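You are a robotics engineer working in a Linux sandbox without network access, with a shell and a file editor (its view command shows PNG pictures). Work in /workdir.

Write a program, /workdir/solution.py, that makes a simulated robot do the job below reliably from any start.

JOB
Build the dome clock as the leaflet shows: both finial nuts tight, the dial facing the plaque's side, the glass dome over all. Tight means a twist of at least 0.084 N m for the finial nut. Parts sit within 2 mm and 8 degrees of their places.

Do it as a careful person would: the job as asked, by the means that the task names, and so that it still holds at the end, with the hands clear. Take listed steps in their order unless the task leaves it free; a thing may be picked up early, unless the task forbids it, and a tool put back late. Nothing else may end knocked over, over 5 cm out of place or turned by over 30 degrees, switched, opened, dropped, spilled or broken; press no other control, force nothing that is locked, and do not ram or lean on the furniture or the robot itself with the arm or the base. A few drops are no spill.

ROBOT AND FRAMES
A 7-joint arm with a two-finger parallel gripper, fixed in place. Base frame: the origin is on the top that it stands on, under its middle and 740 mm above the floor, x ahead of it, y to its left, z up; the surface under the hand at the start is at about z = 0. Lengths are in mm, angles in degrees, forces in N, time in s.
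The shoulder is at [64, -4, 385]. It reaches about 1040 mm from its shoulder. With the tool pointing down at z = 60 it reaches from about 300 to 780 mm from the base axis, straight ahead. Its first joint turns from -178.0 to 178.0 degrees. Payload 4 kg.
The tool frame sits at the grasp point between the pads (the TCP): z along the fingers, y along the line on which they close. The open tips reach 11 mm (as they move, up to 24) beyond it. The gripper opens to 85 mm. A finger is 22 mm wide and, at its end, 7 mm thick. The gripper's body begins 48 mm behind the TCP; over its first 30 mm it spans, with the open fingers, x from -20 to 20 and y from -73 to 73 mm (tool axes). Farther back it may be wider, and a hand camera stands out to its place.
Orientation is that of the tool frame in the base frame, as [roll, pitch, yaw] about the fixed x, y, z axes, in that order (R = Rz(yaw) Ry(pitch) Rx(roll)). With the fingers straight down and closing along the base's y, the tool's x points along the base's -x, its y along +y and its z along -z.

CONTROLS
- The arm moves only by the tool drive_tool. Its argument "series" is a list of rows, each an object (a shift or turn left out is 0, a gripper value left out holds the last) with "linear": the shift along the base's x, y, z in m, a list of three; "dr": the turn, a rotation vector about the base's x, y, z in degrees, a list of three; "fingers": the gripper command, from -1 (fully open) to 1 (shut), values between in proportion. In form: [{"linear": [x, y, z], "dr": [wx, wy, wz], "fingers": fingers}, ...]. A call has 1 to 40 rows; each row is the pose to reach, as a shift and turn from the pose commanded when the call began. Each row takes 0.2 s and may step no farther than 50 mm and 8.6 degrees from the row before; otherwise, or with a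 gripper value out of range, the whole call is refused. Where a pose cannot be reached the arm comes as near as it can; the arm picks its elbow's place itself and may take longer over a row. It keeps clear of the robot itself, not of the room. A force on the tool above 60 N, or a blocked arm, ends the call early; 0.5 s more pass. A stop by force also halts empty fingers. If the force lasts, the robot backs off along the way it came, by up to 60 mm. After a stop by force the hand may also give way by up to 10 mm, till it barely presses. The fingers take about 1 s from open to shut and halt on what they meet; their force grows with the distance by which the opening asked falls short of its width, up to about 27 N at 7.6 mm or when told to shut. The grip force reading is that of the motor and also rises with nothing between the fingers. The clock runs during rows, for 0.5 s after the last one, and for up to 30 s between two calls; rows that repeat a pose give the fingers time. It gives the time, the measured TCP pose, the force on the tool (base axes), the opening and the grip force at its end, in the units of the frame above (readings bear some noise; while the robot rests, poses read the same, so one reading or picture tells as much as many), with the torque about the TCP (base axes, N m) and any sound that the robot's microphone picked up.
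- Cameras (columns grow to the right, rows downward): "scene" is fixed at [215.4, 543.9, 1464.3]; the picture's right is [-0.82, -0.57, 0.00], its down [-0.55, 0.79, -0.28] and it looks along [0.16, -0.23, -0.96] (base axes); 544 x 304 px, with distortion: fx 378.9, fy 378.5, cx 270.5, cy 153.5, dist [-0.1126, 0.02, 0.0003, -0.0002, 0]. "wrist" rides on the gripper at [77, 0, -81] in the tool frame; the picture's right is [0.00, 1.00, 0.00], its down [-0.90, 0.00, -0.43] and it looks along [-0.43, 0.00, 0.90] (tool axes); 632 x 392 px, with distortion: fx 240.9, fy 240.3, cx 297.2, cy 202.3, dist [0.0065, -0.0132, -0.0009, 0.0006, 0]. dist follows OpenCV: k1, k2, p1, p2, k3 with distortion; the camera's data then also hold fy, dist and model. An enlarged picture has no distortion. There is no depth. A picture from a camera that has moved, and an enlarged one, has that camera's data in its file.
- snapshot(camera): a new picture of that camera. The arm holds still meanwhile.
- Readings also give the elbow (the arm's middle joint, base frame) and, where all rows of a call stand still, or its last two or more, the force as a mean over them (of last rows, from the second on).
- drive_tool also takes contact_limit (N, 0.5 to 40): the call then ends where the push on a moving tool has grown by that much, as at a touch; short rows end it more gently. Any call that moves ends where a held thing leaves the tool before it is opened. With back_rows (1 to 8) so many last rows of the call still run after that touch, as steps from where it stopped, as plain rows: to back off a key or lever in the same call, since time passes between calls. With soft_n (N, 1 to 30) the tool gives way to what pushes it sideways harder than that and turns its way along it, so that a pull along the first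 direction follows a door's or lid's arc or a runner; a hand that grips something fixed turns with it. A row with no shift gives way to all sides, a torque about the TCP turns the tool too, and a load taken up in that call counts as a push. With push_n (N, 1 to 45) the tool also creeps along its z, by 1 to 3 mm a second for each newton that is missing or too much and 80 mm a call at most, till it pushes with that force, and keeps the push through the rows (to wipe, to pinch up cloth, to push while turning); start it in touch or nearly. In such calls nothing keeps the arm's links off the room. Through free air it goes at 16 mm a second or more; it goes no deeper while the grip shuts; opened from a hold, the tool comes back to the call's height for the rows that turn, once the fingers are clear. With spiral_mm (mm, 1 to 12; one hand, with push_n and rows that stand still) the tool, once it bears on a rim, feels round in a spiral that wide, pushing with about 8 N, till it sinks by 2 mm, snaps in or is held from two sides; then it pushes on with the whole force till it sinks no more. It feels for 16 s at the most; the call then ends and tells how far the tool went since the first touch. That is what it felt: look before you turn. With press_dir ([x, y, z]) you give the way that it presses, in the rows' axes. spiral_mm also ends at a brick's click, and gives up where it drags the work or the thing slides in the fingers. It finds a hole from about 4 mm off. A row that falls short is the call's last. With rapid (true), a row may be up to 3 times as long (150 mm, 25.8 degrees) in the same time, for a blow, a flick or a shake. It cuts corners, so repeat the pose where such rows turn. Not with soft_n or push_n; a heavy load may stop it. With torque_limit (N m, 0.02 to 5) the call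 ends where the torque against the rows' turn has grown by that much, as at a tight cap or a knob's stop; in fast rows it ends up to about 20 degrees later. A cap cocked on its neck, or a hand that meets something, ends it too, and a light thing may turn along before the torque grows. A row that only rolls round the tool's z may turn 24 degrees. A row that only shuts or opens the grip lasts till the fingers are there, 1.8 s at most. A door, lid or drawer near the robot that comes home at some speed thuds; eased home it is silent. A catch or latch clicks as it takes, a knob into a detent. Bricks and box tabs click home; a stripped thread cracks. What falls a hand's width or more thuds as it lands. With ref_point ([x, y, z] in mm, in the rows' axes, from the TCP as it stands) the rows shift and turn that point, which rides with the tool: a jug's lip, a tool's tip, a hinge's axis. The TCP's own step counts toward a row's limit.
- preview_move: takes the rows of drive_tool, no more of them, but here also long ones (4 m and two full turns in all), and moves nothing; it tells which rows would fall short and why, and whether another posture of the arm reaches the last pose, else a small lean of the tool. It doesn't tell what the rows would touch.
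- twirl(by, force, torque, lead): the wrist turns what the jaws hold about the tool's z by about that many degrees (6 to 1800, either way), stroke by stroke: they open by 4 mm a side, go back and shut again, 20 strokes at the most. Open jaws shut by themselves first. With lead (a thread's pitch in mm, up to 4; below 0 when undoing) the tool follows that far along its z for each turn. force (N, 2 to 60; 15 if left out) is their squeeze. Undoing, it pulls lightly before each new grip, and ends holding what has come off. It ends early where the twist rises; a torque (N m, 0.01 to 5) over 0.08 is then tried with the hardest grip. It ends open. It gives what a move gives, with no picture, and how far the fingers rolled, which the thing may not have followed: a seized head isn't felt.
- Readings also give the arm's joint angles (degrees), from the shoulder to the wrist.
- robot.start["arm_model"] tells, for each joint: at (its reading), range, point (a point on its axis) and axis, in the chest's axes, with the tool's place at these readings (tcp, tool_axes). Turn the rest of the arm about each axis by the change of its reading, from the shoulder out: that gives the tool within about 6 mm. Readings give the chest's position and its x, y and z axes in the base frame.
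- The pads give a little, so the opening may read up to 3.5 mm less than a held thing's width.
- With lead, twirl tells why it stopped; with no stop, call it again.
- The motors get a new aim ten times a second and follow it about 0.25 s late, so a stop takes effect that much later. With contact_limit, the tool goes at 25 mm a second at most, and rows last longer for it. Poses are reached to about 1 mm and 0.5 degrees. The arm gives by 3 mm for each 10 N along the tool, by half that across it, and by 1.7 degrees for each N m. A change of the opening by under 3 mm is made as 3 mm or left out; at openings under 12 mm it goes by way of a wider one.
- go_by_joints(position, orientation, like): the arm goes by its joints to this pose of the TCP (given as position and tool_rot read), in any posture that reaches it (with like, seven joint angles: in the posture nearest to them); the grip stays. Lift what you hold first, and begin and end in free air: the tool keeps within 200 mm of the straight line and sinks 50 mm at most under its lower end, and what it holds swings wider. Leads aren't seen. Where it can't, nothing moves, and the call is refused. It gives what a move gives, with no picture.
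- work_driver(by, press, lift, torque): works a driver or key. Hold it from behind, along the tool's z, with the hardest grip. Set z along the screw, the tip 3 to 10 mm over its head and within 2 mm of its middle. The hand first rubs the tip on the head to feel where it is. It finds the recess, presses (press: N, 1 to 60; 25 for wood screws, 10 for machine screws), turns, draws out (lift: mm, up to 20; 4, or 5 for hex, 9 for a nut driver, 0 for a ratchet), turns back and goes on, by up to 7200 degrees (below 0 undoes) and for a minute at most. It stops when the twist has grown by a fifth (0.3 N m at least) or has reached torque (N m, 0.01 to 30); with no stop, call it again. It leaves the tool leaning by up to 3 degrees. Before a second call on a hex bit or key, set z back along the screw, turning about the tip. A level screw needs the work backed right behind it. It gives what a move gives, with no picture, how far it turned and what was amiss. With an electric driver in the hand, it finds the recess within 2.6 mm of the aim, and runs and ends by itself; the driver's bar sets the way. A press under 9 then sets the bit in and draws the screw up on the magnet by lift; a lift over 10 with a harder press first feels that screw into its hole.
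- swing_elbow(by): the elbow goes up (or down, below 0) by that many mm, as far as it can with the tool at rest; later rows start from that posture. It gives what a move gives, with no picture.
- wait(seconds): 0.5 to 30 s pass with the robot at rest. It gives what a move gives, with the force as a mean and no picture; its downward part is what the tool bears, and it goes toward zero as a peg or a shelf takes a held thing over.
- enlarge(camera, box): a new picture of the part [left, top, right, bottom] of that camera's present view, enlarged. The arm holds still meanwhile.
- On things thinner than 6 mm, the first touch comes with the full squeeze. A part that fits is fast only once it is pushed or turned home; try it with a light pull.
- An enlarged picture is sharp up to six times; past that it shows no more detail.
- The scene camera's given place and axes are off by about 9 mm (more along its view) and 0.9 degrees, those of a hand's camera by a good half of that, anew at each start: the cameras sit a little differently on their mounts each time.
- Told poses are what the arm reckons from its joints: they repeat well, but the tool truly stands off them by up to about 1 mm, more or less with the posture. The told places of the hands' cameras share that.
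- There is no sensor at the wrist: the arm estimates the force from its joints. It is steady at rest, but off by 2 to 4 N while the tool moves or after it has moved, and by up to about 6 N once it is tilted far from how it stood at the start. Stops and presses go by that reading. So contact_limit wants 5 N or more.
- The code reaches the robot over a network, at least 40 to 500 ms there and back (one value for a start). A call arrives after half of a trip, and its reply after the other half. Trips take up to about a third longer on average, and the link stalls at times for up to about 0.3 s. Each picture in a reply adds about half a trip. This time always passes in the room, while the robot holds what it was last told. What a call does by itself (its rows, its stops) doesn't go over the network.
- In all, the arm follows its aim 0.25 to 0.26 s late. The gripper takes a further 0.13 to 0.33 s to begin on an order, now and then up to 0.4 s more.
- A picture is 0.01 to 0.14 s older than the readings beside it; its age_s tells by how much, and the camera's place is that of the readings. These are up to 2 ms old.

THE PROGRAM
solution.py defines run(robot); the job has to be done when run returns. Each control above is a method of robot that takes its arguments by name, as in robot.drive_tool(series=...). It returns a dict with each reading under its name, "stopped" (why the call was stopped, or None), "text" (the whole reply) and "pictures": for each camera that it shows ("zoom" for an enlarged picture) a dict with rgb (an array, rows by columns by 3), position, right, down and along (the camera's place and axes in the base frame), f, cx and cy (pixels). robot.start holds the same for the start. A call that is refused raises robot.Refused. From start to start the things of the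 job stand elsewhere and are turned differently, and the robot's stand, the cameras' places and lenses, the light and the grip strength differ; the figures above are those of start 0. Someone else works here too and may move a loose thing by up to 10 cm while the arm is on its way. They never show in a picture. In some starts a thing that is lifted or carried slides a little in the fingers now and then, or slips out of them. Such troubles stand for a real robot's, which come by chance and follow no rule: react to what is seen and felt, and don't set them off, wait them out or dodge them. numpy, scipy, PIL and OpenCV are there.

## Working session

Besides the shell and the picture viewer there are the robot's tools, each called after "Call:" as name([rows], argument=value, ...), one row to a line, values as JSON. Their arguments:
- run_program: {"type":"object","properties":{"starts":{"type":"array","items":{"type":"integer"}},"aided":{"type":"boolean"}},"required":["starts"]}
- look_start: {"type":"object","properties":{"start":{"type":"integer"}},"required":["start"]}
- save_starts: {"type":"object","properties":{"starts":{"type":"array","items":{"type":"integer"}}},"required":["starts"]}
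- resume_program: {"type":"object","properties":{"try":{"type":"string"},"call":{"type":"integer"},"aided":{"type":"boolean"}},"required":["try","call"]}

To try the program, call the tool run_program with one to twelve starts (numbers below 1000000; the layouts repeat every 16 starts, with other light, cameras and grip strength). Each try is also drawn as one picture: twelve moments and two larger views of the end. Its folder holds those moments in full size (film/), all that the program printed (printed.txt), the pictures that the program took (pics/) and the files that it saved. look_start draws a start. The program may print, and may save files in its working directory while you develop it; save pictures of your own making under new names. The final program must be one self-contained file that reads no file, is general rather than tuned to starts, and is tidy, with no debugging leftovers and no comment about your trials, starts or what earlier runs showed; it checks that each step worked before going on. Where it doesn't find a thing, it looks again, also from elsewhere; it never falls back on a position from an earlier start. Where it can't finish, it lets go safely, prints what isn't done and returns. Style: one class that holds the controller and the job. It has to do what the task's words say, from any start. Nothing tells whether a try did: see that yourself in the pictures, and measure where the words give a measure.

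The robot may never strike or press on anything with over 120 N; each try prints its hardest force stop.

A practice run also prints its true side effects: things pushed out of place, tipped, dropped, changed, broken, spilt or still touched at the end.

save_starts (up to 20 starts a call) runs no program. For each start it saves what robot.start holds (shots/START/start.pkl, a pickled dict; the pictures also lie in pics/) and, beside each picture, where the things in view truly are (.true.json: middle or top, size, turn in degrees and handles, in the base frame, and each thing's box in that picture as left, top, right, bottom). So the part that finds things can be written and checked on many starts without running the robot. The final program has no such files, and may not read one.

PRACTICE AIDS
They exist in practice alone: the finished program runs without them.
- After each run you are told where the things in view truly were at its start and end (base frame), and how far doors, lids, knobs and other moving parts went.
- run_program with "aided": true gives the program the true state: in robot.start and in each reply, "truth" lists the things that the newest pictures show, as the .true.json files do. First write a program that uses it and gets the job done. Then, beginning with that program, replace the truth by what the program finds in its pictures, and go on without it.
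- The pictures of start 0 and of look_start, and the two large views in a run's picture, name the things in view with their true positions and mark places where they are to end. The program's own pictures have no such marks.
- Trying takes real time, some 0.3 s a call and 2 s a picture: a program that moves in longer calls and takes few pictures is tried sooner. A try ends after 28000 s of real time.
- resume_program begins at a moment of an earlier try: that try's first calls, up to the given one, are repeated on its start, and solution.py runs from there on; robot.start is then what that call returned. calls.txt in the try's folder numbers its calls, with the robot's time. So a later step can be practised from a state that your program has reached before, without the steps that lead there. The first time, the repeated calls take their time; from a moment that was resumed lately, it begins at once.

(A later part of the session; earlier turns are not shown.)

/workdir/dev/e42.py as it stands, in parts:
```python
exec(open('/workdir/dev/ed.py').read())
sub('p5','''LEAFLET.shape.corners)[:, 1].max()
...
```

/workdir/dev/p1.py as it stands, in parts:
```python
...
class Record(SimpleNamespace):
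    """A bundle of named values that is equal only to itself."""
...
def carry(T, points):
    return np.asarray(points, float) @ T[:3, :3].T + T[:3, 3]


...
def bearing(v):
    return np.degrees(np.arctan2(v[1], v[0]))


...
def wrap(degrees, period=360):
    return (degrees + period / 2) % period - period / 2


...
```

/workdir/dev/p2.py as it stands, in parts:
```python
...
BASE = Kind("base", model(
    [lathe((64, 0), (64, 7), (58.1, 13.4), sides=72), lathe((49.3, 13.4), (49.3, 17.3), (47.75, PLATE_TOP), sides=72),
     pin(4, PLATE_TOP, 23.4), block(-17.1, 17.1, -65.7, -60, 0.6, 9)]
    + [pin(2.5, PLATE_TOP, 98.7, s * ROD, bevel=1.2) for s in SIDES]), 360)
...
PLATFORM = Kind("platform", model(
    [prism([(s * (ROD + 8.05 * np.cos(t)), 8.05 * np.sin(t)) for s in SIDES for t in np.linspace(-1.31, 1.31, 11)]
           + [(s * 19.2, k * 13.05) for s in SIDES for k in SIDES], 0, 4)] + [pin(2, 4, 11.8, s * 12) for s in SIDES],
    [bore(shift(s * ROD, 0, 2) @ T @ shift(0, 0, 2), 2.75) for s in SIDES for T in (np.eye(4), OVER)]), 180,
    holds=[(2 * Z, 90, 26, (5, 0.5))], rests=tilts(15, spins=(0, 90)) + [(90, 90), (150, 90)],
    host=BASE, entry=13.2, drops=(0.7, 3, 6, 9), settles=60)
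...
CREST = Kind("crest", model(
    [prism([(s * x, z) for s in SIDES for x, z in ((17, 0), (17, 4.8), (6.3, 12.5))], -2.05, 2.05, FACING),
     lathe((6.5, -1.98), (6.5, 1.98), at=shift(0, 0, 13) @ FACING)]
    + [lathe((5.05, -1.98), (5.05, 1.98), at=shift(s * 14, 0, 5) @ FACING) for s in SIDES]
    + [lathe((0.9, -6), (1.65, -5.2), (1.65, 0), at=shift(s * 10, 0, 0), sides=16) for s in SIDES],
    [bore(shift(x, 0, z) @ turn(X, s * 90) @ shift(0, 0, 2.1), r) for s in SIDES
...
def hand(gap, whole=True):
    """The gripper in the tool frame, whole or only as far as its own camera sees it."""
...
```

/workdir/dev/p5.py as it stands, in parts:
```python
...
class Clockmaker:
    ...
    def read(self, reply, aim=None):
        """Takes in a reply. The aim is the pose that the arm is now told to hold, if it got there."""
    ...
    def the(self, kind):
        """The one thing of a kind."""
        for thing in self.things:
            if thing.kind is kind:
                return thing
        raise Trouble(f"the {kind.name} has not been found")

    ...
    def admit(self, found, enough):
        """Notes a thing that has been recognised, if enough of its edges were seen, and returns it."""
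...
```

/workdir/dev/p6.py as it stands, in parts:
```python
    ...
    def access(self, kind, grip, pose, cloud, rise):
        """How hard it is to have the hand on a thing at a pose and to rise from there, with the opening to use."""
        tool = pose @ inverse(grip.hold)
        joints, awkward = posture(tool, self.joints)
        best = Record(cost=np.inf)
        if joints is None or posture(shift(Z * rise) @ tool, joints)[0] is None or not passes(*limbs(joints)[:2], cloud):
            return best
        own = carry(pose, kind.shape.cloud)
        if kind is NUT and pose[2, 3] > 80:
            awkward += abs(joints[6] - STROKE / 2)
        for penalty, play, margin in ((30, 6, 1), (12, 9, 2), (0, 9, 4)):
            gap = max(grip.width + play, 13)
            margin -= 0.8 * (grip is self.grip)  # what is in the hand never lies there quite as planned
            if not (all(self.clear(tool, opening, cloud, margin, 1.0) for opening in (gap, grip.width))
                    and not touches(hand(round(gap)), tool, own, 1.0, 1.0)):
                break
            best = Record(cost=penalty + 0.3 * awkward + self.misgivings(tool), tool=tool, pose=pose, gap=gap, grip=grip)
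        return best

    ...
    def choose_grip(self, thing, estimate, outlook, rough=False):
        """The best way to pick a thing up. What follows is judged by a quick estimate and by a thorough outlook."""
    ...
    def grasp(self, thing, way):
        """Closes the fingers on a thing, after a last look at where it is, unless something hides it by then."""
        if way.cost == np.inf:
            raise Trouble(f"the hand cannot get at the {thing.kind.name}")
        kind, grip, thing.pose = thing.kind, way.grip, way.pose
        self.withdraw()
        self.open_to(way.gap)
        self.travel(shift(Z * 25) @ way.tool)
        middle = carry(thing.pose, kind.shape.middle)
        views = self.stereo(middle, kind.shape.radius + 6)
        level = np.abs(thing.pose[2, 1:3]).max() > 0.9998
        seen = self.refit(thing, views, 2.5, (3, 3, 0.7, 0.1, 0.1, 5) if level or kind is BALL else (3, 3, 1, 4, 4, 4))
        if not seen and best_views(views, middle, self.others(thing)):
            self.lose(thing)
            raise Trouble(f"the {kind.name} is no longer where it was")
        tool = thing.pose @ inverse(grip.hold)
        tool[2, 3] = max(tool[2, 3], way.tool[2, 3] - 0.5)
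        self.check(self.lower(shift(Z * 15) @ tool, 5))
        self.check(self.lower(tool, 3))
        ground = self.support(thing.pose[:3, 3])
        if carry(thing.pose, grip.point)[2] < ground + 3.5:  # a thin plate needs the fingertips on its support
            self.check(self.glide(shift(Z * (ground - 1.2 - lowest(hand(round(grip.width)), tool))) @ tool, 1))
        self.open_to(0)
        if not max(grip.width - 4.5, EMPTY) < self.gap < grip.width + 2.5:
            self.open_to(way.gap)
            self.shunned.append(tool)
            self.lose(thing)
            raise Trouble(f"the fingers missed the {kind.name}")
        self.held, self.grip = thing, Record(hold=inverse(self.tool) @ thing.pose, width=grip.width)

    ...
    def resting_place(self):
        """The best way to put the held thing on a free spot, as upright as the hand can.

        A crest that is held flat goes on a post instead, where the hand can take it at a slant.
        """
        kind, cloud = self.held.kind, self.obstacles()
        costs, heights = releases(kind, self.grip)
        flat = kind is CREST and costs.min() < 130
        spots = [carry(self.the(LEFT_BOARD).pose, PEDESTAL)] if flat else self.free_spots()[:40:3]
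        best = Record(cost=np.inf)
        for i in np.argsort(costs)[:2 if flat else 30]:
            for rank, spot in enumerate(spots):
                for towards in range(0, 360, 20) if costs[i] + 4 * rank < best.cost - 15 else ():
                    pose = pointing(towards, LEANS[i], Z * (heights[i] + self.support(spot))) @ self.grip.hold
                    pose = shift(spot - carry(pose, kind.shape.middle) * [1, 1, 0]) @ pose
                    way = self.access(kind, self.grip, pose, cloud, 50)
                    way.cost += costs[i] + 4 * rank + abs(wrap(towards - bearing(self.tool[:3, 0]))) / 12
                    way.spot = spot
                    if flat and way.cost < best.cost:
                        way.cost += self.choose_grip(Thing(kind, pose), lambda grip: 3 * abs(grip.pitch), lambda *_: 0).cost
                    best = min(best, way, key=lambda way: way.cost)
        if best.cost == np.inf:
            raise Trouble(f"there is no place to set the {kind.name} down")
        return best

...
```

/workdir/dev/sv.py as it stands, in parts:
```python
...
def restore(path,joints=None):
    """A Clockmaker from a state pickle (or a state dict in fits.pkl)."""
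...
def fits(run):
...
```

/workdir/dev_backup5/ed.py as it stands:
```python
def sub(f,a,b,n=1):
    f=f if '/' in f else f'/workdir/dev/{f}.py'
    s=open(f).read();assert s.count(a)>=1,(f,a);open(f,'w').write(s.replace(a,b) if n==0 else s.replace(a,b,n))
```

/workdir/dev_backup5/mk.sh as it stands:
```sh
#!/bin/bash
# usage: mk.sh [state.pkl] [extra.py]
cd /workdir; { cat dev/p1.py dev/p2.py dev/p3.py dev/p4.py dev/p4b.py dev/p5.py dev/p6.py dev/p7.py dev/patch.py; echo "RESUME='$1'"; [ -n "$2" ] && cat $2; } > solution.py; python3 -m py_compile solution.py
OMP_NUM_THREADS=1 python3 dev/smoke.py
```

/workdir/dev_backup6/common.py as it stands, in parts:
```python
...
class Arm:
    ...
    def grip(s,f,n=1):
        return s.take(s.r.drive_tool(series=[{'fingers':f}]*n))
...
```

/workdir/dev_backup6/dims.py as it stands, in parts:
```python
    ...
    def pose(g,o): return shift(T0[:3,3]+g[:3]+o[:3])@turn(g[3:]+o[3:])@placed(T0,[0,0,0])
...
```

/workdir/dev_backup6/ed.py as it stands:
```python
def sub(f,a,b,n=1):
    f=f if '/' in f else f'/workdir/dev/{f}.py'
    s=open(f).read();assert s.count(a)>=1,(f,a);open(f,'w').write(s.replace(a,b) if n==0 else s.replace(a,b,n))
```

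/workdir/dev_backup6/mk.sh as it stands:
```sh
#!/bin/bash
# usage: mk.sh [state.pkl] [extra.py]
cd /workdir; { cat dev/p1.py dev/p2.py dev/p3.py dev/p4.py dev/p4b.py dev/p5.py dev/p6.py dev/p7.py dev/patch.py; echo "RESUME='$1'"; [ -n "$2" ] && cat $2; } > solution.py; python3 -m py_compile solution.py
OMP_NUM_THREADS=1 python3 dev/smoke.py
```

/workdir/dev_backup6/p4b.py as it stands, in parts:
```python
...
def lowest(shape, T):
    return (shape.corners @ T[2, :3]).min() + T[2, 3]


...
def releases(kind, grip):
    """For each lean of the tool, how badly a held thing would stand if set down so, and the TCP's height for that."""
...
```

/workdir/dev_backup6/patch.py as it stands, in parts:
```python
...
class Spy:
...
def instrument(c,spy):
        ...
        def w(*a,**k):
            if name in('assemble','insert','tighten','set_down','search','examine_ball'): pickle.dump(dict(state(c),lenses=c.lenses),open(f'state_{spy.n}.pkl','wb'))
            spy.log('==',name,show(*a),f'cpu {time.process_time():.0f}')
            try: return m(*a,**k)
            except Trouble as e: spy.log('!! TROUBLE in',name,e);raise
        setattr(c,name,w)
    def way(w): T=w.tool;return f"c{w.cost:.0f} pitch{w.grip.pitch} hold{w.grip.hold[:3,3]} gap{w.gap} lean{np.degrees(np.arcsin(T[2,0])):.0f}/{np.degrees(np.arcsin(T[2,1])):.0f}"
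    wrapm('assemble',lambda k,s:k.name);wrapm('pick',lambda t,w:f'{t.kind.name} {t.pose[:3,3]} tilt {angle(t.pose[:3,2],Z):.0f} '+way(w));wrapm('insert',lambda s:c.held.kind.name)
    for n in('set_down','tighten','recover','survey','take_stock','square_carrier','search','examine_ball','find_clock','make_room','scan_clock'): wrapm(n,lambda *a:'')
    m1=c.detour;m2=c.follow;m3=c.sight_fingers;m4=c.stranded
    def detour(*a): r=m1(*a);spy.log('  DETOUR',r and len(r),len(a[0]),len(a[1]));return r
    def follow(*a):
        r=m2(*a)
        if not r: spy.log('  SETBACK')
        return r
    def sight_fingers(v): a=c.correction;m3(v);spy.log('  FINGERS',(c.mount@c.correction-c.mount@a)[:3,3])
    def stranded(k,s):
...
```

```bash
cd /workdir && cat > dev/e43.py <<'E'
exec(open('/workdir/dev/ed.py').read())
sub('p6','''                    way.cost += costs[i] + 4 * rank + abs(wrap(towards - bearing(self.tool[:3, 0]))) / 12
                    way.spot = spot
''','''                    way.cost, way.spot = way.cost + costs[i] + 4 * rank + turning[towards], spot
''')
sub('p6','''        best = Record(cost=np.inf)
        for i in np.argsort(costs)[:2 if flat else 30]:
            for rank, spot in enumerate(spots):
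                for towards in range(0, 360, 20) if costs[i] + 4 * rank < best.cost - 15 else ():
''','''        turning = {towards: abs(wrap(towards - bearing(self.tool[:3, 0]))) / 12 + 12 * self.dice.random()
                   for towards in range(0, 360, 20)}
        best = Record(cost=np.inf)
        for i in np.argsort(costs)[:2 if flat else 30]:
            for rank, spot in enumerate(spots):
                for towards in turning if costs[i] + 4 * rank < best.cost - 25 else ():
''')
E
python3 dev/e43.py; ls runs/030_start158/state_1[67]*; cat > dev/t65.py <<'E'
exec(open('/workdir/dev/sv.py').read())
L=[e for e in fits('030_start158') if e['who']=='recognise' and e['n']>1690][:3]
for e in L:
    c=restore(e['state']);t=c.admit(Record(kind=CREST,pose=e['pose'],share=.5),.3)
    print(t.pose[2],[x['centre'] for x in e['truth'] if 'crest' in x['name']],c.the(BASE).pose[:3,3])
    for rough in (False,True):
        w=c.choose_grip(t,lambda grip: releases(t.kind, grip)[0].min(), lambda *_: 50, rough)
        print(w.cost,w.cost<np.inf and (w.tool[2],w.grip.width,carry(t.pose,w.grip.point),lowest(hand(round(w.grip.width)),w.tool)))
E
OMP_NUM_THREADS=1 python3 dev/t65.py
```

```text
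runs/030_start158/state_1619.pkl
runs/030_start158/state_1634.pkl
runs/030_start158/state_1650.pkl
runs/030_start158/state_1669.pkl
runs/030_start158/state_1698.pkl
runs/030_start158/state_1713.pkl
runs/030_start158/state_1757.pkl
[-0.    1.   -0.    2.88] [[534.0, 16.0, 2.0]] [570.32  93.64   0.91]
inf False
211.75199608391932 (array([ 0.87,  0.  , -0.5 , 23.7 ]), 28, array([540.  ,  21.69,   4.86]), np.float64(2.226930727140889))
[0.   1.   0.   2.87] [[538.0, 14.0, 2.0]] [570.32  93.64   0.91]
inf False
255.6372441791596 (array([ 0.87, -0.  , -0.5 , 23.99]), 11, array([552.16,  20.08,   4.88]), np.float64(2.218036609651353))
[-0.    1.    0.    3.08] [[523.0, 19.0, 2.0]] [570.32  93.64   0.91]
inf False
221.74028931351643 (array([ 0.87, -0.  , -0.5 , 24.2 ]), 10, array([534.51,  27.39,   5.06]), np.float64(2.4270529890896064))
```

```bash
cd /workdir && cat > dev/e44.py <<'E'
exec(open('/workdir/dev/ed.py').read())
sub('p6','''        if carry(thing.pose, grip.point)[2] < ground + 3.5:  # a thin plate needs the fingertips on its support
''','''        if kind in (CREST, PLATFORM) and carry(thing.pose, grip.point)[2] < ground + 6:  # a thin plate that lies flat
''')
E
python3 dev/e44.py; grep -n "'search'\|scan_clock" dev/patch.py | cut -c1-100; sed -i "s/'make_room','scan_clock'/'make_room','scan_clock','find_dome_again'/" dev/patch.py; cat dev/smoke.py; bash dev/mk.sh
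```

```text
71:            if name in('assemble','insert','tighten','set_down','search','examine_ball'): pickle.
78:    for n in('set_down','tighten','recover','survey','take_stock','square_carrier','search','exam
import ast,builtins,pickle,runpy,sys,types
src=open('/workdir/solution.py').read();G=runpy.run_path('/workdir/solution.py');tree=ast.parse(src)
r=types.SimpleNamespace(start=pickle.load(open('/workdir/shots/0/start.pkl','rb')));c=G['Clockmaker'](r)
import symtable
def walk(t):
    for s in t.get_symbols():
        if t.get_name()!="top" and s.is_global() and s.is_referenced() and s.get_name() not in G and not hasattr(builtins,s.get_name()): print('undefined',s.get_name(),'in',t.get_name())
    for ch in t.get_children(): walk(ch)
walk(symtable.symtable(src,'s','exec'))
cls=[n for n in tree.body if isinstance(n,ast.ClassDef) and n.name=='Clockmaker'][0]
at=[n for n in ast.walk(cls) if isinstance(n,ast.Attribute) and isinstance(n.value,ast.Name) and n.value.id=='self']
st={n.attr for n in at if isinstance(n.ctx,ast.Store)}
for a in {n.attr for n in at}-st:
    if not hasattr(c,a): print('no attribute',a)
```

Call:
run_program(starts=[160,161,162,163,164,165,166,167,168,169,170,173], aided=true)

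```text
start 160: the program ran to its end; ended at 3278 s after 1531 calls; force stops 0; side effects: none; picture: runs/031_start160/film.png
truly, at the start (base frame, mm): dome clock base middle [486.0, 109.0, 50.0], turned -45.0 degrees; guard cup middle [626.0, 142.0, 7.0], turned 10.0 degrees; pendulum carrier middle [629.0, 357.0, 38.0], turned 113.0 degrees; pendulum ball middle [706.0, 404.0, 8.0], turned -39.0 degrees; pendulum ball middle [370.0, 238.0, 8.0], turned 60.0 degrees; pendulum ball middle [523.0, 470.0, 8.0], turned 22.0 degrees; pendulum ball middle [471.0, 386.0, 8.0], turned 162.0 degrees; column plinth middle [440.0, 239.0, 5.0], turned 80.0 degrees; fluted column middle [668.0, 272.0, 37.0], turned -135.0 degrees; column plinth middle [407.0, 194.0, 5.0], turned 137.0 degrees; fluted column middle [615.0, 219.0, 37.0], turned -135.0 degrees; clock platform middle [295.0, 51.0, 25.0], turned -135.0 degrees; dome clock movement middle [300.0, 298.0, 27.0], turned -152.0 degrees; dial crest middle [307.0, -22.0, 27.0], turned -135.0 degrees; glass dome middle [304.0, -209.0, 89.0], turned -170.0 degrees; finial nut middle [453.0, -45.0, 7.0], turned -30.0 degrees
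truly, at the end (base frame, mm): dome clock base middle [485.0, 109.0, 50.0], turned -45.0 degrees; guard cup middle [485.0, 110.0, 27.0], turned 11.0 degrees; pendulum carrier middle [485.0, 110.0, 54.0], turned 45.0 degrees; pendulum ball middle [486.0, 88.0, 44.0], turned -111.0 degrees; pendulum ball middle [508.0, 110.0, 44.0], turned 58.0 degrees; pendulum ball middle [485.0, 132.0, 44.0], turned -48.0 degrees; pendulum ball middle [463.0, 110.0, 44.0], turned 14.0 degrees; column plinth middle [458.0, 138.0, 25.0], turned 68.0 degrees; fluted column middle [459.0, 138.0, 58.0], turned -151.0 degrees; column plinth middle [513.0, 82.0, 25.0], turned 121.0 degrees; fluted column middle [513.0, 82.0, 58.0], turned -134.0 degrees; clock platform middle [485.0, 110.0, 91.0], turned 134.0 degrees; dome clock movement middle [484.0, 108.0, 117.0], turned -45.0 degrees; dial crest middle [486.0, 110.0, 146.0], turned 135.0 degrees; glass dome middle [486.0, 109.0, 103.0], turned -110.0 degrees; finial nut middle [513.0, 82.0, 102.0], turned -139.0 degrees
A mishap: the finial nut slipped out of the fingers.
A mishap: a move was stopped: the held thing left the tool; the commanded pose is now the measured one.
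A mishap: the movement slipped out of the fingers.
The clock is built.
MB 261 calls 1531 cpu 210

start 161: the program ran to its end; ended at 7673 s after 4997 calls; force stops 0; side effects: none; picture: runs/031_start161/film.png
truly, at the start (base frame, mm): dome clock base middle [339.0, 341.0, 50.0], turned 123.0 degrees; guard cup middle [468.0, 553.0, 7.0], turned -38.0 degrees; pendulum carrier middle [703.0, 446.0, 29.0], turned 104.0 degrees; pendulum ball middle [742.0, 409.0, 8.0], turned -85.0 degrees; pendulum ball middle [621.0, 322.0, 17.0], turned -40.0 degrees; pendulum ball middle [489.0, 156.0, 8.0], turned 143.0 degrees; pendulum ball middle [551.0, 238.0, 8.0], turned 32.0 degrees; column plinth middle [513.0, 200.0, 5.0], turned -85.0 degrees; fluted column middle [671.0, 342.0, 37.0], turned -136.0 degrees; column plinth middle [460.0, 289.0, 5.0], turned 43.0 degrees; fluted column middle [617.0, 289.0, 37.0], turned -136.0 degrees; clock platform middle [268.0, 146.0, 25.0], turned -135.0 degrees; dome clock movement middle [430.0, 52.0, 30.0], turned 134.0 degrees; dial crest middle [279.0, 72.0, 27.0], turned -135.0 degrees; glass dome middle [241.0, -60.0, 89.0], turned -136.0 degrees; finial nut middle [442.0, 166.0, 7.0], turned 138.0 degrees
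truly, at the end (base frame, mm): dome clock base middle [339.0, 341.0, 50.0], turned 123.0 degrees; pendulum carrier middle [339.0, 340.0, 54.0], turned -56.0 degrees; pendulum ball middle [343.0, 361.0, 44.0], turned -149.0 degrees; pendulum ball middle [360.0, 336.0, 44.0], turned 149.0 degrees; fluted column middle [360.0, 308.0, 58.0], turned -38.0 degrees; fluted column middle [317.0, 373.0, 58.0], turned -83.0 degrees; clock platform middle [338.0, 340.0, 92.0], turned -57.0 degrees; dome clock movement middle [430.0, 52.0, 30.0], turned 134.0 degrees; glass dome middle [460.0, 179.0, 89.0], turned -146.0 degrees; finial nut middle [317.0, 373.0, 102.0], turned -121.0 degrees; finial nut middle [144.0, -31.0, 7.0], turned 36.0 degrees; movement parts board middle [289.0, 125.0, 11.0], turned -135.0 degrees
A mishap: the fingers missed the finial nut.
A mishap: no finial nut was found.
A mishap: no finial nut was found.
A mishap: no finial nut was found.
A mishap: no finial nut was found.
A mishap: no finial nut was found.
A mishap: no finial nut was found.
A mishap: no finial nut was found.
A mishap: no finial nut was found.
A mishap: no finial nut was found.
A mishap: no finial nut was found.
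A mishap: no finial nut was found.
Not fitted: finial nut, movement, crest, glass dome.
MB 262 calls 4997 cpu 1589

start 162: the program ran to its end; ended at 2915 s after 1394 calls; force stops 0; side effects: none; picture: runs/031_start162/film.png
truly, at the start (base frame, mm): dome clock base middle [306.0, 370.0, 50.0], turned -166.0 degrees; guard cup middle [164.0, 508.0, 7.0], turned 140.0 degrees; pendulum carrier middle [122.0, 569.0, 29.0], turned -112.0 degrees; pendulum ball middle [447.0, 681.0, 17.0], turned -103.0 degrees; pendulum ball middle [126.0, 321.0, 8.0], turned -37.0 degrees; pendulum ball middle [398.0, 507.0, 17.0], turned 57.0 degrees; pendulum ball middle [161.0, 709.0, 8.0], turned -39.0 degrees; column plinth middle [195.0, 421.0, 5.0], turned 115.0 degrees; fluted column middle [424.0, 644.0, 37.0], turned -98.0 degrees; column plinth middle [443.0, 409.0, 5.0], turned 11.0 degrees; fluted column middle [413.0, 570.0, 37.0], turned -98.0 degrees; clock platform middle [284.0, 186.0, 25.0], turned -89.0 degrees; dome clock movement middle [427.0, 318.0, 27.0], turned 98.0 degrees; dial crest middle [344.0, 143.0, 27.0], turned -89.0 degrees; glass dome middle [327.0, -8.0, 89.0], turned 160.0 degrees; finial nut middle [152.0, 219.0, 7.0], turned -165.0 degrees
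truly, at the end (base frame, mm): dome clock base middle [305.0, 369.0, 50.0], turned -167.0 degrees; guard cup middle [305.0, 368.0, 27.0], turned 122.0 degrees; pendulum carrier middle [305.0, 368.0, 54.0], turned -166.0 degrees; pendulum ball middle [316.0, 387.0, 44.0], turned -23.0 degrees; pendulum ball middle [293.0, 349.0, 44.0], turned -76.0 degrees; pendulum ball middle [286.0, 379.0, 44.0], turned 14.0 degrees; column plinth middle [268.0, 359.0, 25.0], turned 110.0 degrees; fluted column middle [343.0, 378.0, 58.0], turned -104.0 degrees; fluted column middle [268.0, 359.0, 58.0], turned 107.0 degrees; clock platform middle [305.0, 368.0, 91.0], turned 13.0 degrees; dome clock movement middle [305.0, 370.0, 117.0], turned -166.0 degrees; dial crest middle [305.0, 368.0, 146.0], turned 13.0 degrees; glass dome middle [305.0, 368.0, 103.0], turned -140.0 degrees; finial nut middle [267.0, 359.0, 102.0], turned 24.0 degrees; finial nut middle [343.0, 378.0, 102.0], turned -45.0 degrees; leaflet middle [578.0, 375.0, 133.0], turned -91.0 degrees
A mishap: the finial nut slipped out of the fingers.
A mishap: the crest does not go on.
The clock is built.
MB 261 calls 1394 cpu 177

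start 163: the program ran to its end; ended at 2953 s after 1319 calls; force stops 0; side effects: none; picture: runs/031_start163/film.png
truly, at the start (base frame, mm): dome clock base middle [509.0, 156.0, 50.0], turned -135.0 degrees; guard cup middle [664.0, 113.0, 7.0], turned 167.0 degrees; pendulum carrier middle [455.0, 252.0, 29.0], turned -54.0 degrees; pendulum ball middle [450.0, 318.0, 8.0], turned 164.0 degrees; pendulum ball middle [756.0, 441.0, 8.0], turned -71.0 degrees; pendulum ball middle [710.0, 151.0, 8.0], turned -7.0 degrees; pendulum ball middle [690.0, 268.0, 17.0], turned 154.0 degrees; column plinth middle [412.0, 485.0, 5.0], turned -125.0 degrees; fluted column middle [760.0, 300.0, 37.0], turned -133.0 degrees; column plinth middle [536.0, 38.0, 5.0], turned -47.0 degrees; fluted column middle [709.0, 246.0, 37.0], turned -133.0 degrees; clock platform middle [356.0, 40.0, 25.0], turned -140.0 degrees; dome clock movement middle [294.0, 272.0, 27.0], turned 11.0 degrees; dial crest middle [362.0, -34.0, 27.0], turned -140.0 degrees; glass dome middle [262.0, -114.0, 89.0], turned -113.0 degrees; finial nut middle [389.0, -93.0, 16.0], turned 47.0 degrees
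truly, at the end (base frame, mm): dome clock base middle [509.0, 155.0, 50.0], turned -136.0 degrees; pendulum ball middle [509.0, 132.0, 44.0], turned 101.0 degrees; pendulum ball middle [488.0, 154.0, 44.0], turned 137.0 degrees; pendulum ball middle [531.0, 154.0, 44.0], turned 123.0 degrees; fluted column middle [537.0, 182.0, 58.0], turned 93.0 degrees; column plinth middle [481.0, 128.0, 25.0], turned -62.0 degrees; fluted column middle [481.0, 128.0, 58.0], turned -73.0 degrees; clock platform middle [510.0, 155.0, 91.0], turned -136.0 degrees; dome clock movement middle [508.0, 157.0, 117.0], turned -135.0 degrees; dial crest middle [509.0, 155.0, 146.0], turned 45.0 degrees; glass dome middle [509.0, 155.0, 103.0], turned -68.0 degrees; finial nut middle [537.0, 182.0, 102.0], turned 51.0 degrees; finial nut middle [481.0, 128.0, 102.0], turned -143.0 degrees; leaflet middle [706.0, -41.0, 133.0], turned -135.0 degrees; movement parts board middle [376.0, 18.0, 11.0], turned -140.0 degrees; pendulum parts board middle [667.0, 326.0, 13.0], turned -133.0 degrees
A mishap: the crest does not go on.
The clock is built.
MB 257 calls 1319 cpu 181

start 164: the program ran to its end; ended at 3405 s after 1586 calls; force stops 0; side effects: none; picture: runs/031_start164/film.png
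truly, at the start (base frame, mm): dome clock base middle [532.0, 75.0, 50.0], turned 42.0 degrees; guard cup middle [820.0, 252.0, 7.0], turned -10.0 degrees; pendulum carrier middle [488.0, 311.0, 29.0], turned 64.0 degrees; pendulum ball middle [428.0, 189.0, 8.0], turned 170.0 degrees; pendulum ball middle [512.0, 215.0, 8.0], turned 100.0 degrees; pendulum ball middle [801.0, 261.0, 8.0], turned -174.0 degrees; pendulum ball middle [660.0, 206.0, 17.0], turned -30.0 degrees; column plinth middle [594.0, 251.0, 14.0], turned -126.0 degrees; fluted column middle [744.0, 191.0, 37.0], turned -136.0 degrees; column plinth middle [621.0, 15.0, 5.0], turned -27.0 degrees; fluted column middle [690.0, 139.0, 37.0], turned -136.0 degrees; clock platform middle [377.0, -22.0, 25.0], turned -136.0 degrees; dome clock movement middle [406.0, 145.0, 27.0], turned -35.0 degrees; dial crest middle [387.0, -96.0, 27.0], turned -136.0 degrees; glass dome middle [216.0, -156.0, 89.0], turned -118.0 degrees; finial nut middle [287.0, 164.0, 7.0], turned -66.0 degrees
truly, at the end (base frame, mm): dome clock base middle [531.0, 78.0, 50.0], turned 42.0 degrees; guard cup middle [530.0, 79.0, 27.0], turned -144.0 degrees; pendulum carrier middle [530.0, 79.0, 54.0], turned 42.0 degrees; pendulum ball middle [529.0, 57.0, 44.0], turned 127.0 degrees; pendulum ball middle [531.0, 101.0, 44.0], turned -21.0 degrees; pendulum ball middle [552.0, 78.0, 44.0], turned 120.0 degrees; column plinth middle [559.0, 104.0, 25.0], turned 167.0 degrees; fluted column middle [559.0, 104.0, 58.0], turned -94.0 degrees; clock platform middle [530.0, 79.0, 91.0], turned -138.0 degrees; dome clock movement middle [531.0, 77.0, 117.0], turned 42.0 degrees; dial crest middle [530.0, 79.0, 146.0],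 turned -137.0 degrees; glass dome middle [530.0, 79.0, 103.0], turned -73.0 degrees; finial nut middle [559.0, 104.0, 102.0], turned 55.0 degrees; finial nut middle [501.0, 52.0, 102.0], turned -87.0 degrees; leaflet middle [706.0, -112.0, 133.0], turned -135.0 degrees; movement parts board middle [398.0, -44.0, 11.0], turned -136.0 degrees
A mishap: the pendulum carrier slipped out of the fingers.
A mishap: the pendulum ball slipped out of the fingers.
A mishap: the pendulum ball slipped out of the fingers.
A mishap: the column plinth slipped out of the fingers.
The clock is built.
MB 257 calls 1586 cpu 197

start 165: the program ran to its end; ended at 4159 s after 1764 calls; force stops 0; side effects: none; picture: runs/031_start165/film.png
truly, at the start (base frame, mm): dome clock base middle [464.0, 123.0, 50.0], turned -133.0 degrees; guard cup middle [539.0, 199.0, 12.0], turned 6.0 degrees; pendulum carrier middle [678.0, 251.0, 38.0], turned -141.0 degrees; pendulum ball middle [754.0, 149.0, 8.0], turned -28.0 degrees; pendulum ball middle [308.0, 163.0, 8.0], turned -166.0 degrees; pendulum ball middle [602.0, 375.0, 17.0], turned -21.0 degrees; pendulum ball middle [608.0, 81.0, 8.0], turned 120.0 degrees; column plinth middle [436.0, 340.0, 5.0], turned 35.0 degrees; fluted column middle [743.0, 260.0, 37.0], turned -118.0 degrees; column plinth middle [535.0, 375.0, 5.0], turned 31.0 degrees; fluted column middle [708.0, 194.0, 37.0], turned -118.0 degrees; clock platform middle [350.0, -11.0, 25.0], turned -133.0 degrees; dome clock movement middle [354.0, 221.0, 27.0], turned -122.0 degrees; dial crest middle [364.0, -84.0, 27.0], turned -133.0 degrees; glass dome middle [288.0, -243.0, 89.0], turned 161.0 degrees; finial nut middle [450.0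, -140.0, 7.0], turned -159.0 degrees
truly, at the end (base frame, mm): dome clock base middle [465.0, 123.0, 50.0], turned -133.0 degrees; pendulum carrier middle [466.0, 123.0, 54.0], turned 135.0 degrees; pendulum ball middle [444.0, 123.0, 44.0], turned 89.0 degrees; pendulum ball middle [488.0, 122.0, 44.0], turned 75.0 degrees; pendulum ball middle [466.0, 101.0, 44.0], turned -173.0 degrees; column plinth middle [439.0, 95.0, 25.0], turned -16.0 degrees; fluted column middle [492.0, 151.0, 58.0], turned -104.0 degrees; fluted column middle [439.0, 95.0, 58.0], turned -57.0 degrees; clock platform middle [466.0, 123.0, 91.0], turned -133.0 degrees; dome clock movement middle [464.0, 125.0, 117.0], turned -133.0 degrees; dial crest middle [466.0, 123.0, 146.0], turned -133.0 degrees; glass dome middle [466.0, 122.0, 103.0], turned -139.0 degrees; finial nut middle [492.0, 151.0, 102.0], turned 9.0 degrees; finial nut middle [439.0, 94.0, 102.0], turned -26.0 degrees; movement parts board middle [372.0, -31.0, 11.0], turned -133.0 degrees; leaflet middle [671.0, -77.0, 133.0], turned -135.0 degrees
A mishap: the guard cup slipped out of the fingers.
A mishap: the pendulum ball slipped out of the fingers.
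A mishap: the finial nut slipped out of the fingers.
The clock is built.
MB 262 calls 1764 cpu 223

start 166: the program ran to its end; ended at 2986 s after 1410 calls; force stops 0; side effects: none; picture: runs/031_start166/film.png
truly, at the start (base frame, mm): dome clock base middle [566.0, 101.0, 50.0], turned -134.0 degrees; guard cup middle [719.0, 129.0, 11.0], turned -43.0 degrees; pendulum carrier middle [518.0, 354.0, 29.0], turned 139.0 degrees; pendulum ball middle [776.0, 391.0, 8.0], turned 124.0 degrees; pendulum ball middle [764.0, 353.0, 8.0], turned -13.0 degrees; pendulum ball middle [530.0, 340.0, 8.0], turned 45.0 degrees; pendulum ball middle [627.0, 432.0, 8.0], turned 117.0 degrees; column plinth middle [653.0, 271.0, 14.0], turned -10.0 degrees; fluted column middle [774.0, 237.0, 37.0], turned -135.0 degrees; column plinth middle [450.0, 363.0, 5.0], turned 168.0 degrees; fluted column middle [721.0, 184.0, 37.0], turned -135.0 degrees; clock platform middle [325.0, 52.0, 25.0], turned -131.0 degrees; dome clock movement middle [680.0, 59.0, 27.0], turned -21.0 degrees; dial crest middle [341.0, -20.0, 27.0], turned -131.0 degrees; glass dome middle [241.0, -147.0, 89.0], turned -40.0 degrees; finial nut middle [475.0, 295.0, 7.0], turned -122.0 degrees
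truly, at the end (base frame, mm): dome clock base middle [567.0, 101.0, 50.0], turned -136.0 degrees; pendulum ball middle [546.0, 101.0, 44.0], turned -5.0 degrees; pendulum ball middle [567.0, 78.0, 44.0], turned 39.0 degrees; pendulum ball middle [590.0, 100.0, 44.0], turned -49.0 degrees; column plinth middle [540.0, 73.0, 25.0], turned -78.0 degrees; clock platform middle [568.0, 100.0, 91.0], turned -136.0 degrees; dome clock movement middle [566.0, 102.0, 117.0], turned -135.0 degrees; dial crest middle [568.0, 100.0, 146.0], turned -135.0 degrees; glass dome middle [568.0, 101.0, 103.0], turned 20.0 degrees; finial nut middle [540.0, 73.0, 102.0], turned -19.0 degrees; leaflet middle [742.0, -77.0, 133.0], turned -135.0 degrees; pendulum parts board middle [682.0, 265.0, 13.0], turned -135.0 degrees; movement parts board middle [347.0, 33.0, 11.0], turned -131.0 degrees
A mishap: the finial nut slipped out of the fingers.
The clock is built.
MB 259 calls 1410 cpu 211

start 167: the program ran to its end; ended at 2515 s after 1225 calls; force stops 0; side effects: none; picture: runs/031_start167/film.png
truly, at the start (base frame, mm): dome clock base middle [473.0, 149.0, 50.0], turned -134.0 degrees; guard cup middle [716.0, 288.0, 16.0], turned -80.0 degrees; pendulum carrier middle [517.0, 480.0, 29.0], turned 50.0 degrees; pendulum ball middle [571.0, 274.0, 17.0], turned -88.0 degrees; pendulum ball middle [499.0, 422.0, 8.0], turned -160.0 degrees; pendulum ball middle [658.0, 391.0, 8.0], turned 50.0 degrees; pendulum ball middle [303.0, 265.0, 8.0], turned -170.0 degrees; column plinth middle [648.0, 430.0, 5.0], turned 144.0 degrees; fluted column middle [668.0, 272.0, 37.0], turned -135.0 degrees; column plinth middle [749.0, 203.0, 5.0],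 turned -153.0 degrees; fluted column middle [615.0, 219.0, 37.0], turned -135.0 degrees; clock platform middle [305.0, 49.0, 25.0], turned -136.0 degrees; dome clock movement middle [172.0, 259.0, 27.0], turned 43.0 degrees; dial crest middle [315.0, -25.0, 27.0], turned -136.0 degrees; glass dome middle [196.0, -125.0, 89.0], turned 152.0 degrees; finial nut middle [310.0, 196.0, 7.0], turned -108.0 degrees
truly, at the end (base frame, mm): dome clock base middle [473.0, 149.0, 50.0], turned -134.0 degrees; guard cup middle [474.0, 149.0, 27.0], turned -80.0 degrees; pendulum carrier middle [474.0, 149.0, 54.0], turned 45.0 degrees; pendulum ball middle [474.0, 127.0, 44.0], turned -45.0 degrees; pendulum ball middle [496.0, 148.0, 44.0], turned -65.0 degrees; pendulum ball middle [474.0, 171.0, 44.0], turned -134.0 degrees; column plinth middle [501.0, 177.0, 25.0], turned 135.0 degrees; fluted column middle [501.0, 177.0, 58.0], turned -144.0 degrees; column plinth middle [447.0, 121.0, 25.0], turned -65.0 degrees; fluted column middle [447.0, 121.0, 58.0], turned -132.0 degrees; clock platform middle [474.0, 149.0, 91.0], turned -134.0 degrees; dome clock movement middle [472.0, 151.0, 117.0], turned -134.0 degrees; dial crest middle [474.0, 149.0, 146.0], turned -134.0 degrees; glass dome middle [474.0, 149.0, 103.0], turned -148.0 degrees; finial nut middle [501.0, 177.0, 102.0], turned 27.0 degrees; finial nut middle [447.0, 121.0, 102.0], turned -70.0 degrees
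A mishap: the finial nut slipped out of the fingers.
The clock is built.
MB 265 calls 1225 cpu 179

start 168: the program ran to its end; ended at 2659 s after 1236 calls; force stops 0; side effects: none; picture: runs/031_start168/film.png
truly, at the start (base frame, mm): dome clock base middle [368.0, 58.0, 50.0], turned 134.0 degrees; guard cup middle [435.0, -56.0, 7.0], turned 99.0 degrees; pendulum carrier middle [689.0, 220.0, 27.0], turned 68.0 degrees; pendulum ball middle [605.0, 136.0, 17.0], turned -143.0 degrees; pendulum ball middle [482.0, -3.0, 8.0], turned 17.0 degrees; pendulum ball middle [501.0, 209.0, 17.0], turned 14.0 degrees; pendulum ball middle [723.0, 122.0, 8.0], turned -165.0 degrees; column plinth middle [346.0, 223.0, 5.0], turned 122.0 degrees; fluted column middle [668.0, 131.0, 37.0], turned -135.0 degrees; column plinth middle [738.0, 53.0, 5.0], turned -127.0 degrees; fluted column middle [615.0, 78.0, 37.0], turned -135.0 degrees; clock platform middle [286.0, -88.0, 25.0], turned -135.0 degrees; dome clock movement middle [395.0, -230.0, 27.0], turned 56.0 degrees; dial crest middle [298.0, -162.0, 27.0], turned -135.0 degrees; glass dome middle [141.0, -224.0, 89.0], turned 119.0 degrees; finial nut middle [299.0, 129.0, 7.0], turned -80.0 degrees
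truly, at the end (base frame, mm): dome clock base middle [368.0, 59.0, 50.0], turned 133.0 degrees; pendulum carrier middle [367.0, 59.0, 54.0], turned -138.0 degrees; pendulum ball middle [366.0, 37.0, 44.0], turned -34.0 degrees; pendulum ball middle [346.0, 60.0, 44.0], turned 26.0 degrees; pendulum ball middle [368.0, 81.0, 44.0], turned 150.0 degrees; column plinth middle [341.0, 86.0, 25.0], turned 150.0 degrees; fluted column middle [395.0, 30.0, 58.0], turned -98.0 degrees; fluted column middle [341.0, 87.0, 58.0], turned -89.0 degrees; clock platform middle [368.0, 58.0, 91.0], turned 133.0 degrees; dome clock movement middle [370.0, 60.0, 117.0], turned 134.0 degrees; dial crest middle [368.0, 58.0, 146.0], turned -47.0 degrees; glass dome middle [367.0, 59.0, 103.0], turned -168.0 degrees; finial nut middle [341.0, 87.0, 102.0], turned 137.0 degrees; movement parts board middle [308.0, -110.0, 11.0], turned -135.0 degrees; pendulum parts board middle [576.0, 159.0, 13.0], turned -135.0 degrees; leaflet middle [636.0, -183.0, 133.0], turned -135.0 degrees
A mishap: the finial nut slipped out of the fingers.
A mishap: the finial nut slipped out of the fingers.
The clock is built.
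MB 262 calls 1236 cpu 212

start 169: the program ran to its end; ended at 3225 s after 1527 calls; force stops 0; side effects: none; picture: runs/031_start169/film.png
truly, at the start (base frame, mm): dome clock base middle [465.0, 194.0, 50.0], turned -137.0 degrees; guard cup middle [288.0, 357.0, 7.0], turned -43.0 degrees; pendulum carrier middle [642.0, 219.0, 27.0], turned -55.0 degrees; pendulum ball middle [524.0, 484.0, 8.0], turned -21.0 degrees; pendulum ball middle [351.0, 232.0, 8.0], turned -20.0 degrees; pendulum ball middle [605.0, 104.0, 8.0], turned 67.0 degrees; pendulum ball middle [483.0, 296.0, 8.0], turned -118.0 degrees; column plinth middle [577.0, 155.0, 5.0], turned -160.0 degrees; fluted column middle [730.0, 356.0, 37.0], turned -128.0 degrees; column plinth middle [734.0, 397.0, 14.0], turned 158.0 degrees; fluted column middle [684.0, 298.0, 37.0], turned -128.0 degrees; clock platform middle [333.0, 97.0, 25.0], turned -137.0 degrees; dome clock movement middle [442.0, -52.0, 15.0], turned 105.0 degrees; dial crest middle [342.0, 24.0, 27.0], turned -137.0 degrees; glass dome middle [251.0, -114.0, 89.0], turned 92.0 degrees; finial nut middle [367.0, 281.0, 7.0], turned 63.0 degrees
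truly, at the end (base frame, mm): dome clock base middle [465.0, 194.0, 50.0], turned -138.0 degrees; guard cup middle [466.0, 193.0, 27.0], turned -73.0 degrees; pendulum carrier middle [466.0, 193.0, 54.0], turned 133.0 degrees; pendulum ball middle [488.0, 192.0, 44.0], turned 11.0 degrees; pendulum ball middle [465.0, 171.0, 44.0], turned 18.0 degrees; column plinth middle [437.0, 167.0, 25.0], turned 130.0 degrees; fluted column middle [495.0, 219.0, 58.0], turned -140.0 degrees; column plinth middle [494.0, 220.0, 25.0], turned 137.0 degrees; fluted column middle [437.0, 167.0, 58.0], turned -139.0 degrees; clock platform middle [466.0, 193.0, 91.0], turned -138.0 degrees; dome clock movement middle [464.0, 195.0, 117.0], turned -138.0 degrees; dial crest middle [466.0, 193.0, 146.0], turned -137.0 degrees; glass dome middle [466.0, 193.0, 103.0], turned 167.0 degrees; finial nut middle [437.0, 167.0, 102.0], turned 96.0 degrees; finial nut middle [494.0, 219.0, 102.0], turned 168.0 degrees; movement parts board middle [353.0, 76.0, 11.0], turned -137.0 degrees
A mishap: the pendulum carrier slipped out of the fingers.
A mishap: there is no clear way for the arm.
A mishap: there is no clear way for the arm.
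A mishap: there is no clear way for the arm.
A mishap: there is no clear way for the arm.
A mishap: the pendulum ball is no longer where it was.
A mishap: the pendulum ball slipped out of the fingers.
A mishap: a move was stopped: stopped in row 7: the held thing left the tool; the commanded pose is now the measured one.
A mishap: the movement slipped out of the fingers.
The clock is built.
MB 261 calls 1527 cpu 243

start 170: the program ran to its end; ended at 2772 s after 1275 calls; force stops 0; side effects: none; picture: runs/031_start170/film.png
truly, at the start (base frame, mm): dome clock base middle [486.0, 269.0, 50.0], turned 0.0 degrees; guard cup middle [89.0, 344.0, 7.0], turned -58.0 degrees; pendulum carrier middle [534.0, 160.0, 29.0], turned -151.0 degrees; pendulum ball middle [318.0, 283.0, 17.0], turned 62.0 degrees; pendulum ball middle [220.0, 169.0, 8.0], turned 26.0 degrees; pendulum ball middle [478.0, 357.0, 8.0], turned 73.0 degrees; pendulum ball middle [376.0, 412.0, 17.0], turned 16.0 degrees; column plinth middle [368.0, 73.0, 5.0], turned 117.0 degrees; fluted column middle [246.0, 417.0, 37.0], turned -8.0 degrees; column plinth middle [278.0, 140.0, 5.0], turned 21.0 degrees; fluted column middle [320.0, 407.0, 37.0], turned -8.0 degrees; clock platform middle [663.0, 232.0, 25.0], turned 0.0 degrees; dome clock movement middle [736.0, 168.0, 36.0], turned -4.0 degrees; dial crest middle [707.0, 292.0, 27.0], turned 0.0 degrees; glass dome middle [855.0, 197.0, 89.0], turned 31.0 degrees; finial nut middle [685.0, 420.0, 7.0], turned -150.0 degrees
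truly, at the end (base frame, mm): dome clock base middle [486.0, 268.0, 50.0], turned 0.0 degrees; pendulum carrier middle [486.0, 269.0, 54.0], turned -91.0 degrees; pendulum ball middle [471.0, 285.0, 44.0], turned -149.0 degrees; pendulum ball middle [502.0, 253.0, 44.0], turned 32.0 degrees; pendulum ball middle [502.0, 284.0, 44.0], turned -180.0 degrees; pendulum ball middle [471.0, 254.0, 44.0], turned 1.0 degrees; column plinth middle [525.0, 269.0, 25.0], turned 153.0 degrees; fluted column middle [446.0, 269.0, 58.0], turned -4.0 degrees; fluted column middle [525.0, 269.0, 58.0], turned -33.0 degrees; clock platform middle [486.0, 269.0, 91.0], turned 0.0 degrees; dome clock movement middle [486.0, 267.0, 117.0], turned -1.0 degrees; dial crest middle [486.0, 269.0, 146.0], turned -1.0 degrees; glass dome middle [486.0, 269.0, 103.0], turned 46.0 degrees; finial nut middle [447.0, 269.0, 102.0], turned 168.0 degrees; finial nut middle [525.0, 269.0, 102.0], turned 3.0 degrees; movement parts board middle [663.0, 262.0, 11.0], turned 0.0 degrees
The clock is built.
MB 259 calls 1275 cpu 181

start 173: the program ran to its end; ended at 2976 s after 1256 calls; force stops 0; side effects: none; picture: runs/031_start173/film.png
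truly, at the start (base frame, mm): dome clock base middle [470.0, 214.0, 50.0], turned -4.0 degrees; guard cup middle [367.0, -43.0, 7.0], turned 6.0 degrees; pendulum carrier middle [506.0, 324.0, 29.0], turned -94.0 degrees; pendulum ball middle [294.0, 234.0, 17.0], turned 86.0 degrees; pendulum ball middle [272.0, 321.0, 8.0], turned 53.0 degrees; pendulum ball middle [468.0, 107.0, 8.0], turned -162.0 degrees; column plinth middle [513.0, 7.0, 5.0], turned 45.0 degrees; fluted column middle [235.0, 280.0, 37.0], turned 0.0 degrees; column plinth middle [241.0, 458.0, 5.0], turned 127.0 degrees; fluted column middle [310.0, 280.0, 37.0], turned 0.0 degrees; clock platform middle [667.0, 171.0, 25.0], turned 2.0 degrees; dome clock movement middle [665.0, -18.0, 27.0], turned -13.0 degrees; dial crest middle [710.0, 232.0, 27.0], turned 2.0 degrees; glass dome middle [824.0, 207.0, 89.0], turned 8.0 degrees; finial nut middle [454.0, 5.0, 7.0], turned 18.0 degrees; finial nut middle [812.0, 378.0, 7.0], turned 93.0 degrees
truly, at the end (base frame, mm): dome clock base middle [468.0, 213.0, 50.0], turned -3.0 degrees; guard cup middle [468.0, 213.0, 27.0], turned 68.0 degrees; pendulum carrier middle [468.0, 213.0, 54.0], turned -93.0 degrees; pendulum ball middle [483.0, 196.0, 44.0], turned 113.0 degrees; pendulum ball middle [454.0, 229.0, 44.0], turned 15.0 degrees; pendulum ball middle [485.0, 227.0, 44.0], turned -91.0 degrees; column plinth middle [507.0, 212.0, 25.0], turned 166.0 degrees; fluted column middle [429.0, 216.0, 58.0], turned -26.0 degrees; column plinth middle [429.0, 217.0, 25.0], turned -34.0 degrees; fluted column middle [507.0, 211.0, 58.0], turned -9.0 degrees; clock platform middle [468.0, 214.0, 91.0], turned -3.0 degrees; dome clock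 movement middle [468.0, 211.0, 117.0], turned -3.0 degrees; dial crest middle [468.0, 214.0, 146.0], turned -3.0 degrees; glass dome middle [468.0, 214.0, 103.0], turned 23.0 degrees; finial nut middle [507.0, 212.0, 102.0], turned -177.0 degrees; finial nut middle [429.0, 216.0, 102.0], turned -77.0 degrees
The clock is built.
MB 261 calls 1256 cpu 184
```

```bash
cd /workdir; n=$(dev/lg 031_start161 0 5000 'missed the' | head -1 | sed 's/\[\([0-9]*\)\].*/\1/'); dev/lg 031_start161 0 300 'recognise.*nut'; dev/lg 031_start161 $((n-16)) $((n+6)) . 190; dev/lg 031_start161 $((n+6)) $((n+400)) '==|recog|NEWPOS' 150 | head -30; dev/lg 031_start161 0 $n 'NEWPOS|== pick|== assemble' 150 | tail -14
```

```text
[118] recognise [110 113 118] finial nut [148.21 -28.27 6.83] tilt 90 share 0.52
[153] recognise [145 149 153] finial nut [442.81 165.09 7.24] tilt 89 share 0.57
[972] . drive 1 [466 173 225] [179 30 -40] F [-1 0 1] g 85 q [8 43 0 86 -23 73 -37]
[972] == pick finial nut [139.55 -37 6 ] tilt 90 c127 pitch60 hold[-5.84 -0.94 29.93] gap21 lean60/-0 cpu 155
[973] . drive 1 [466 173 225] [179 30 -40] F [-1 0 1] g 21 q [8 43 0 86 -23 73 -37]
[974] . drive 4 [467 174 250] [179 29 -40] F [-0 0 1] g 21 q [8 41 0 85 -22 76 -38]
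[975] . go_by 0 [338 68 188] [142 -8 -86] F [-0 0 0] g 21 q [27 46 21 100 -11 76 -90]
[976] . go_by 0 [244 -42 237] [179 -60 -140] F [-0 -0 -0] g 21 q [46 51 41 115 2 75 -143]
[977] . drive 9 [244 -42 87] [179 -60 -139] F [-0 -1 0] g 21 q [41 71 32 110 -8 61 -145]
[978] . drive 6 [156 -22 52] [179 -60 -139] F [-0 -0 -0] g 21 q [46 75 24 120 -15 49 -149]
[979] . drive 3 [156 -22 66] [179 -60 -139] F [-1 -0 -1] g 21 q [46 73 25 121 -14 50 -149]
[980] . drive 4 [185 -56 66] [179 -60 -139] F [-2 -0 0] g 21 q [42 74 29 119 -11 50 -145]
[982] . drive 4 [156 -21 66] [179 -60 -139] F [-0 -2 -0] g 21 q [46 73 25 121 -14 50 -149]
[983] . drive 3 [156 -21 51] [179 -60 -139] F [-0 -1 0] g 21 q [46 76 24 120 -15 49 -149]
[984] fit refit finial nut [981 984] d [0 1.16 0.33] w [-0.53 0.26 0. ] share 0.52 len 44
[985] . drive 4 L7} [157 -20 41] [-179 -60 -140] F [-1 0 2] g 21 q [46 77 24 119 -15 49 -150]
[986] . drive 8 L7} [157 -20 26] [-179 -60 -140] F [-1 -1 -0] g 21 q [46 79 24 117 -16 48 -150]
[987] . drive 1 [158 -20 27] [-179 -60 -140] F [0 -1 2] g 9 q [46 79 24 117 -16 49 -150]
[988] . drive 1 [157 -20 26] [-179 -60 -140] F [-0 -1 -1] g 21 q [46 79 24 117 -16 48 -150]
[988] !! TROUBLE in pick the fingers missed the finial nut
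[988] !! TROUBLE in assemble the fingers missed the finial nut
[988] == recover cpu 156
[989] . drive 12 [157 -20 252] [-179 -60 -140] F [-1 -1 -0] g 21 q [54 45 38 128 0 71 -150]
[989] == assemble finial nut cpu 156
[989] == search cpu 156
[990] . drive 11 [157 -20 352] [-179 -60 -140] F [-0 -0 -1] g 21 q [60 29 44 125 8 89 -153]
[991] . drive 1 [157 -20 352] [-179 -60 -140] F [-1 -2 -1] g 85 q [60 28 44 125 8 89 -153]
[992] . drive 7 [157 -20 352] [-179 -60 -140] F [-1 -2 -1] g 85 q [60 28 44 125 8 89 -153]
[992] SETBACK
[993] . drive 7 [157 -20 352] [-179 -60 -140] F [-1 -2 -0] g 85 q [60 28 44 125 8 89 -153]
[993] SETBACK
[993] DETOUR 3 2 6
[994] . drive 8 [157 -20 352] [-179 -60 -140] F [-1 -2 -1] g 85 q [60 28 44 125 8 89 -153]
[994] SETBACK
[994] DETOUR 3 1 6
[1040] == survey cpu 164
[1280] == scan_clock cpu 204
[1328] == search cpu 217
[1329] == survey cpu 217
[809] NEWPOS fluted column [360. 308. 58.] tilt 0 nearest old 77 tool [360. 308. 90.]
[812] == assemble platform cpu 139
[820] == pick platform [267.89 145.32 19.02] tilt 0 c20 pitch10 hold[ 0.35 0. 21. ] gap35 lean-10/0 cpu 140
[847] NEWPOS clock platform [338. 340. 91.] tilt 0 nearest old 216 tool [337. 343. 108.]
[850] == assemble finial nut cpu 141
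[850] == pick finial nut [452.25 156.67 7.06] tilt 89 c101 pitch-85 hold[-12.48 0. 21.17] gap22 lean-4/0 cpu 142
[873] NEWPOS finial nut [479. 209. 13.] tilt 0 nearest old 57 tool [477. 218. 24.]
[888] == pick finial nut [479.73 208.07 0 ] tilt 0 c7 pitch0 hold[-0. 0. 26.19] gap22 lean0/-0 cpu 146
[915] NEWPOS finial nut [316. 372. 107.] tilt 0 nearest old 248 tool [318. 373. 121.]
[949] == assemble finial nut cpu 147
[949] == pick glass dome [240.76 -61.61 -0.01] tilt 0 c61 pitch30 hold[ 84.75 0. 164.07] gap30 lean-30/0 cpu 153
[966] NEWPOS glass dome [461. 179. 180.] tilt 0 nearest old 337 tool [248. -64. 256.]
[969] NEWPOS glass dome [460. 179. 89.] tilt 0 nearest old 91 tool [467. 174. 185.]
[972] == pick finial nut [139.55 -37 6 ] tilt 90 c127 pitch60 hold[-5.84 -0.94 29.93] gap21 lean60/-0 cpu 155
```

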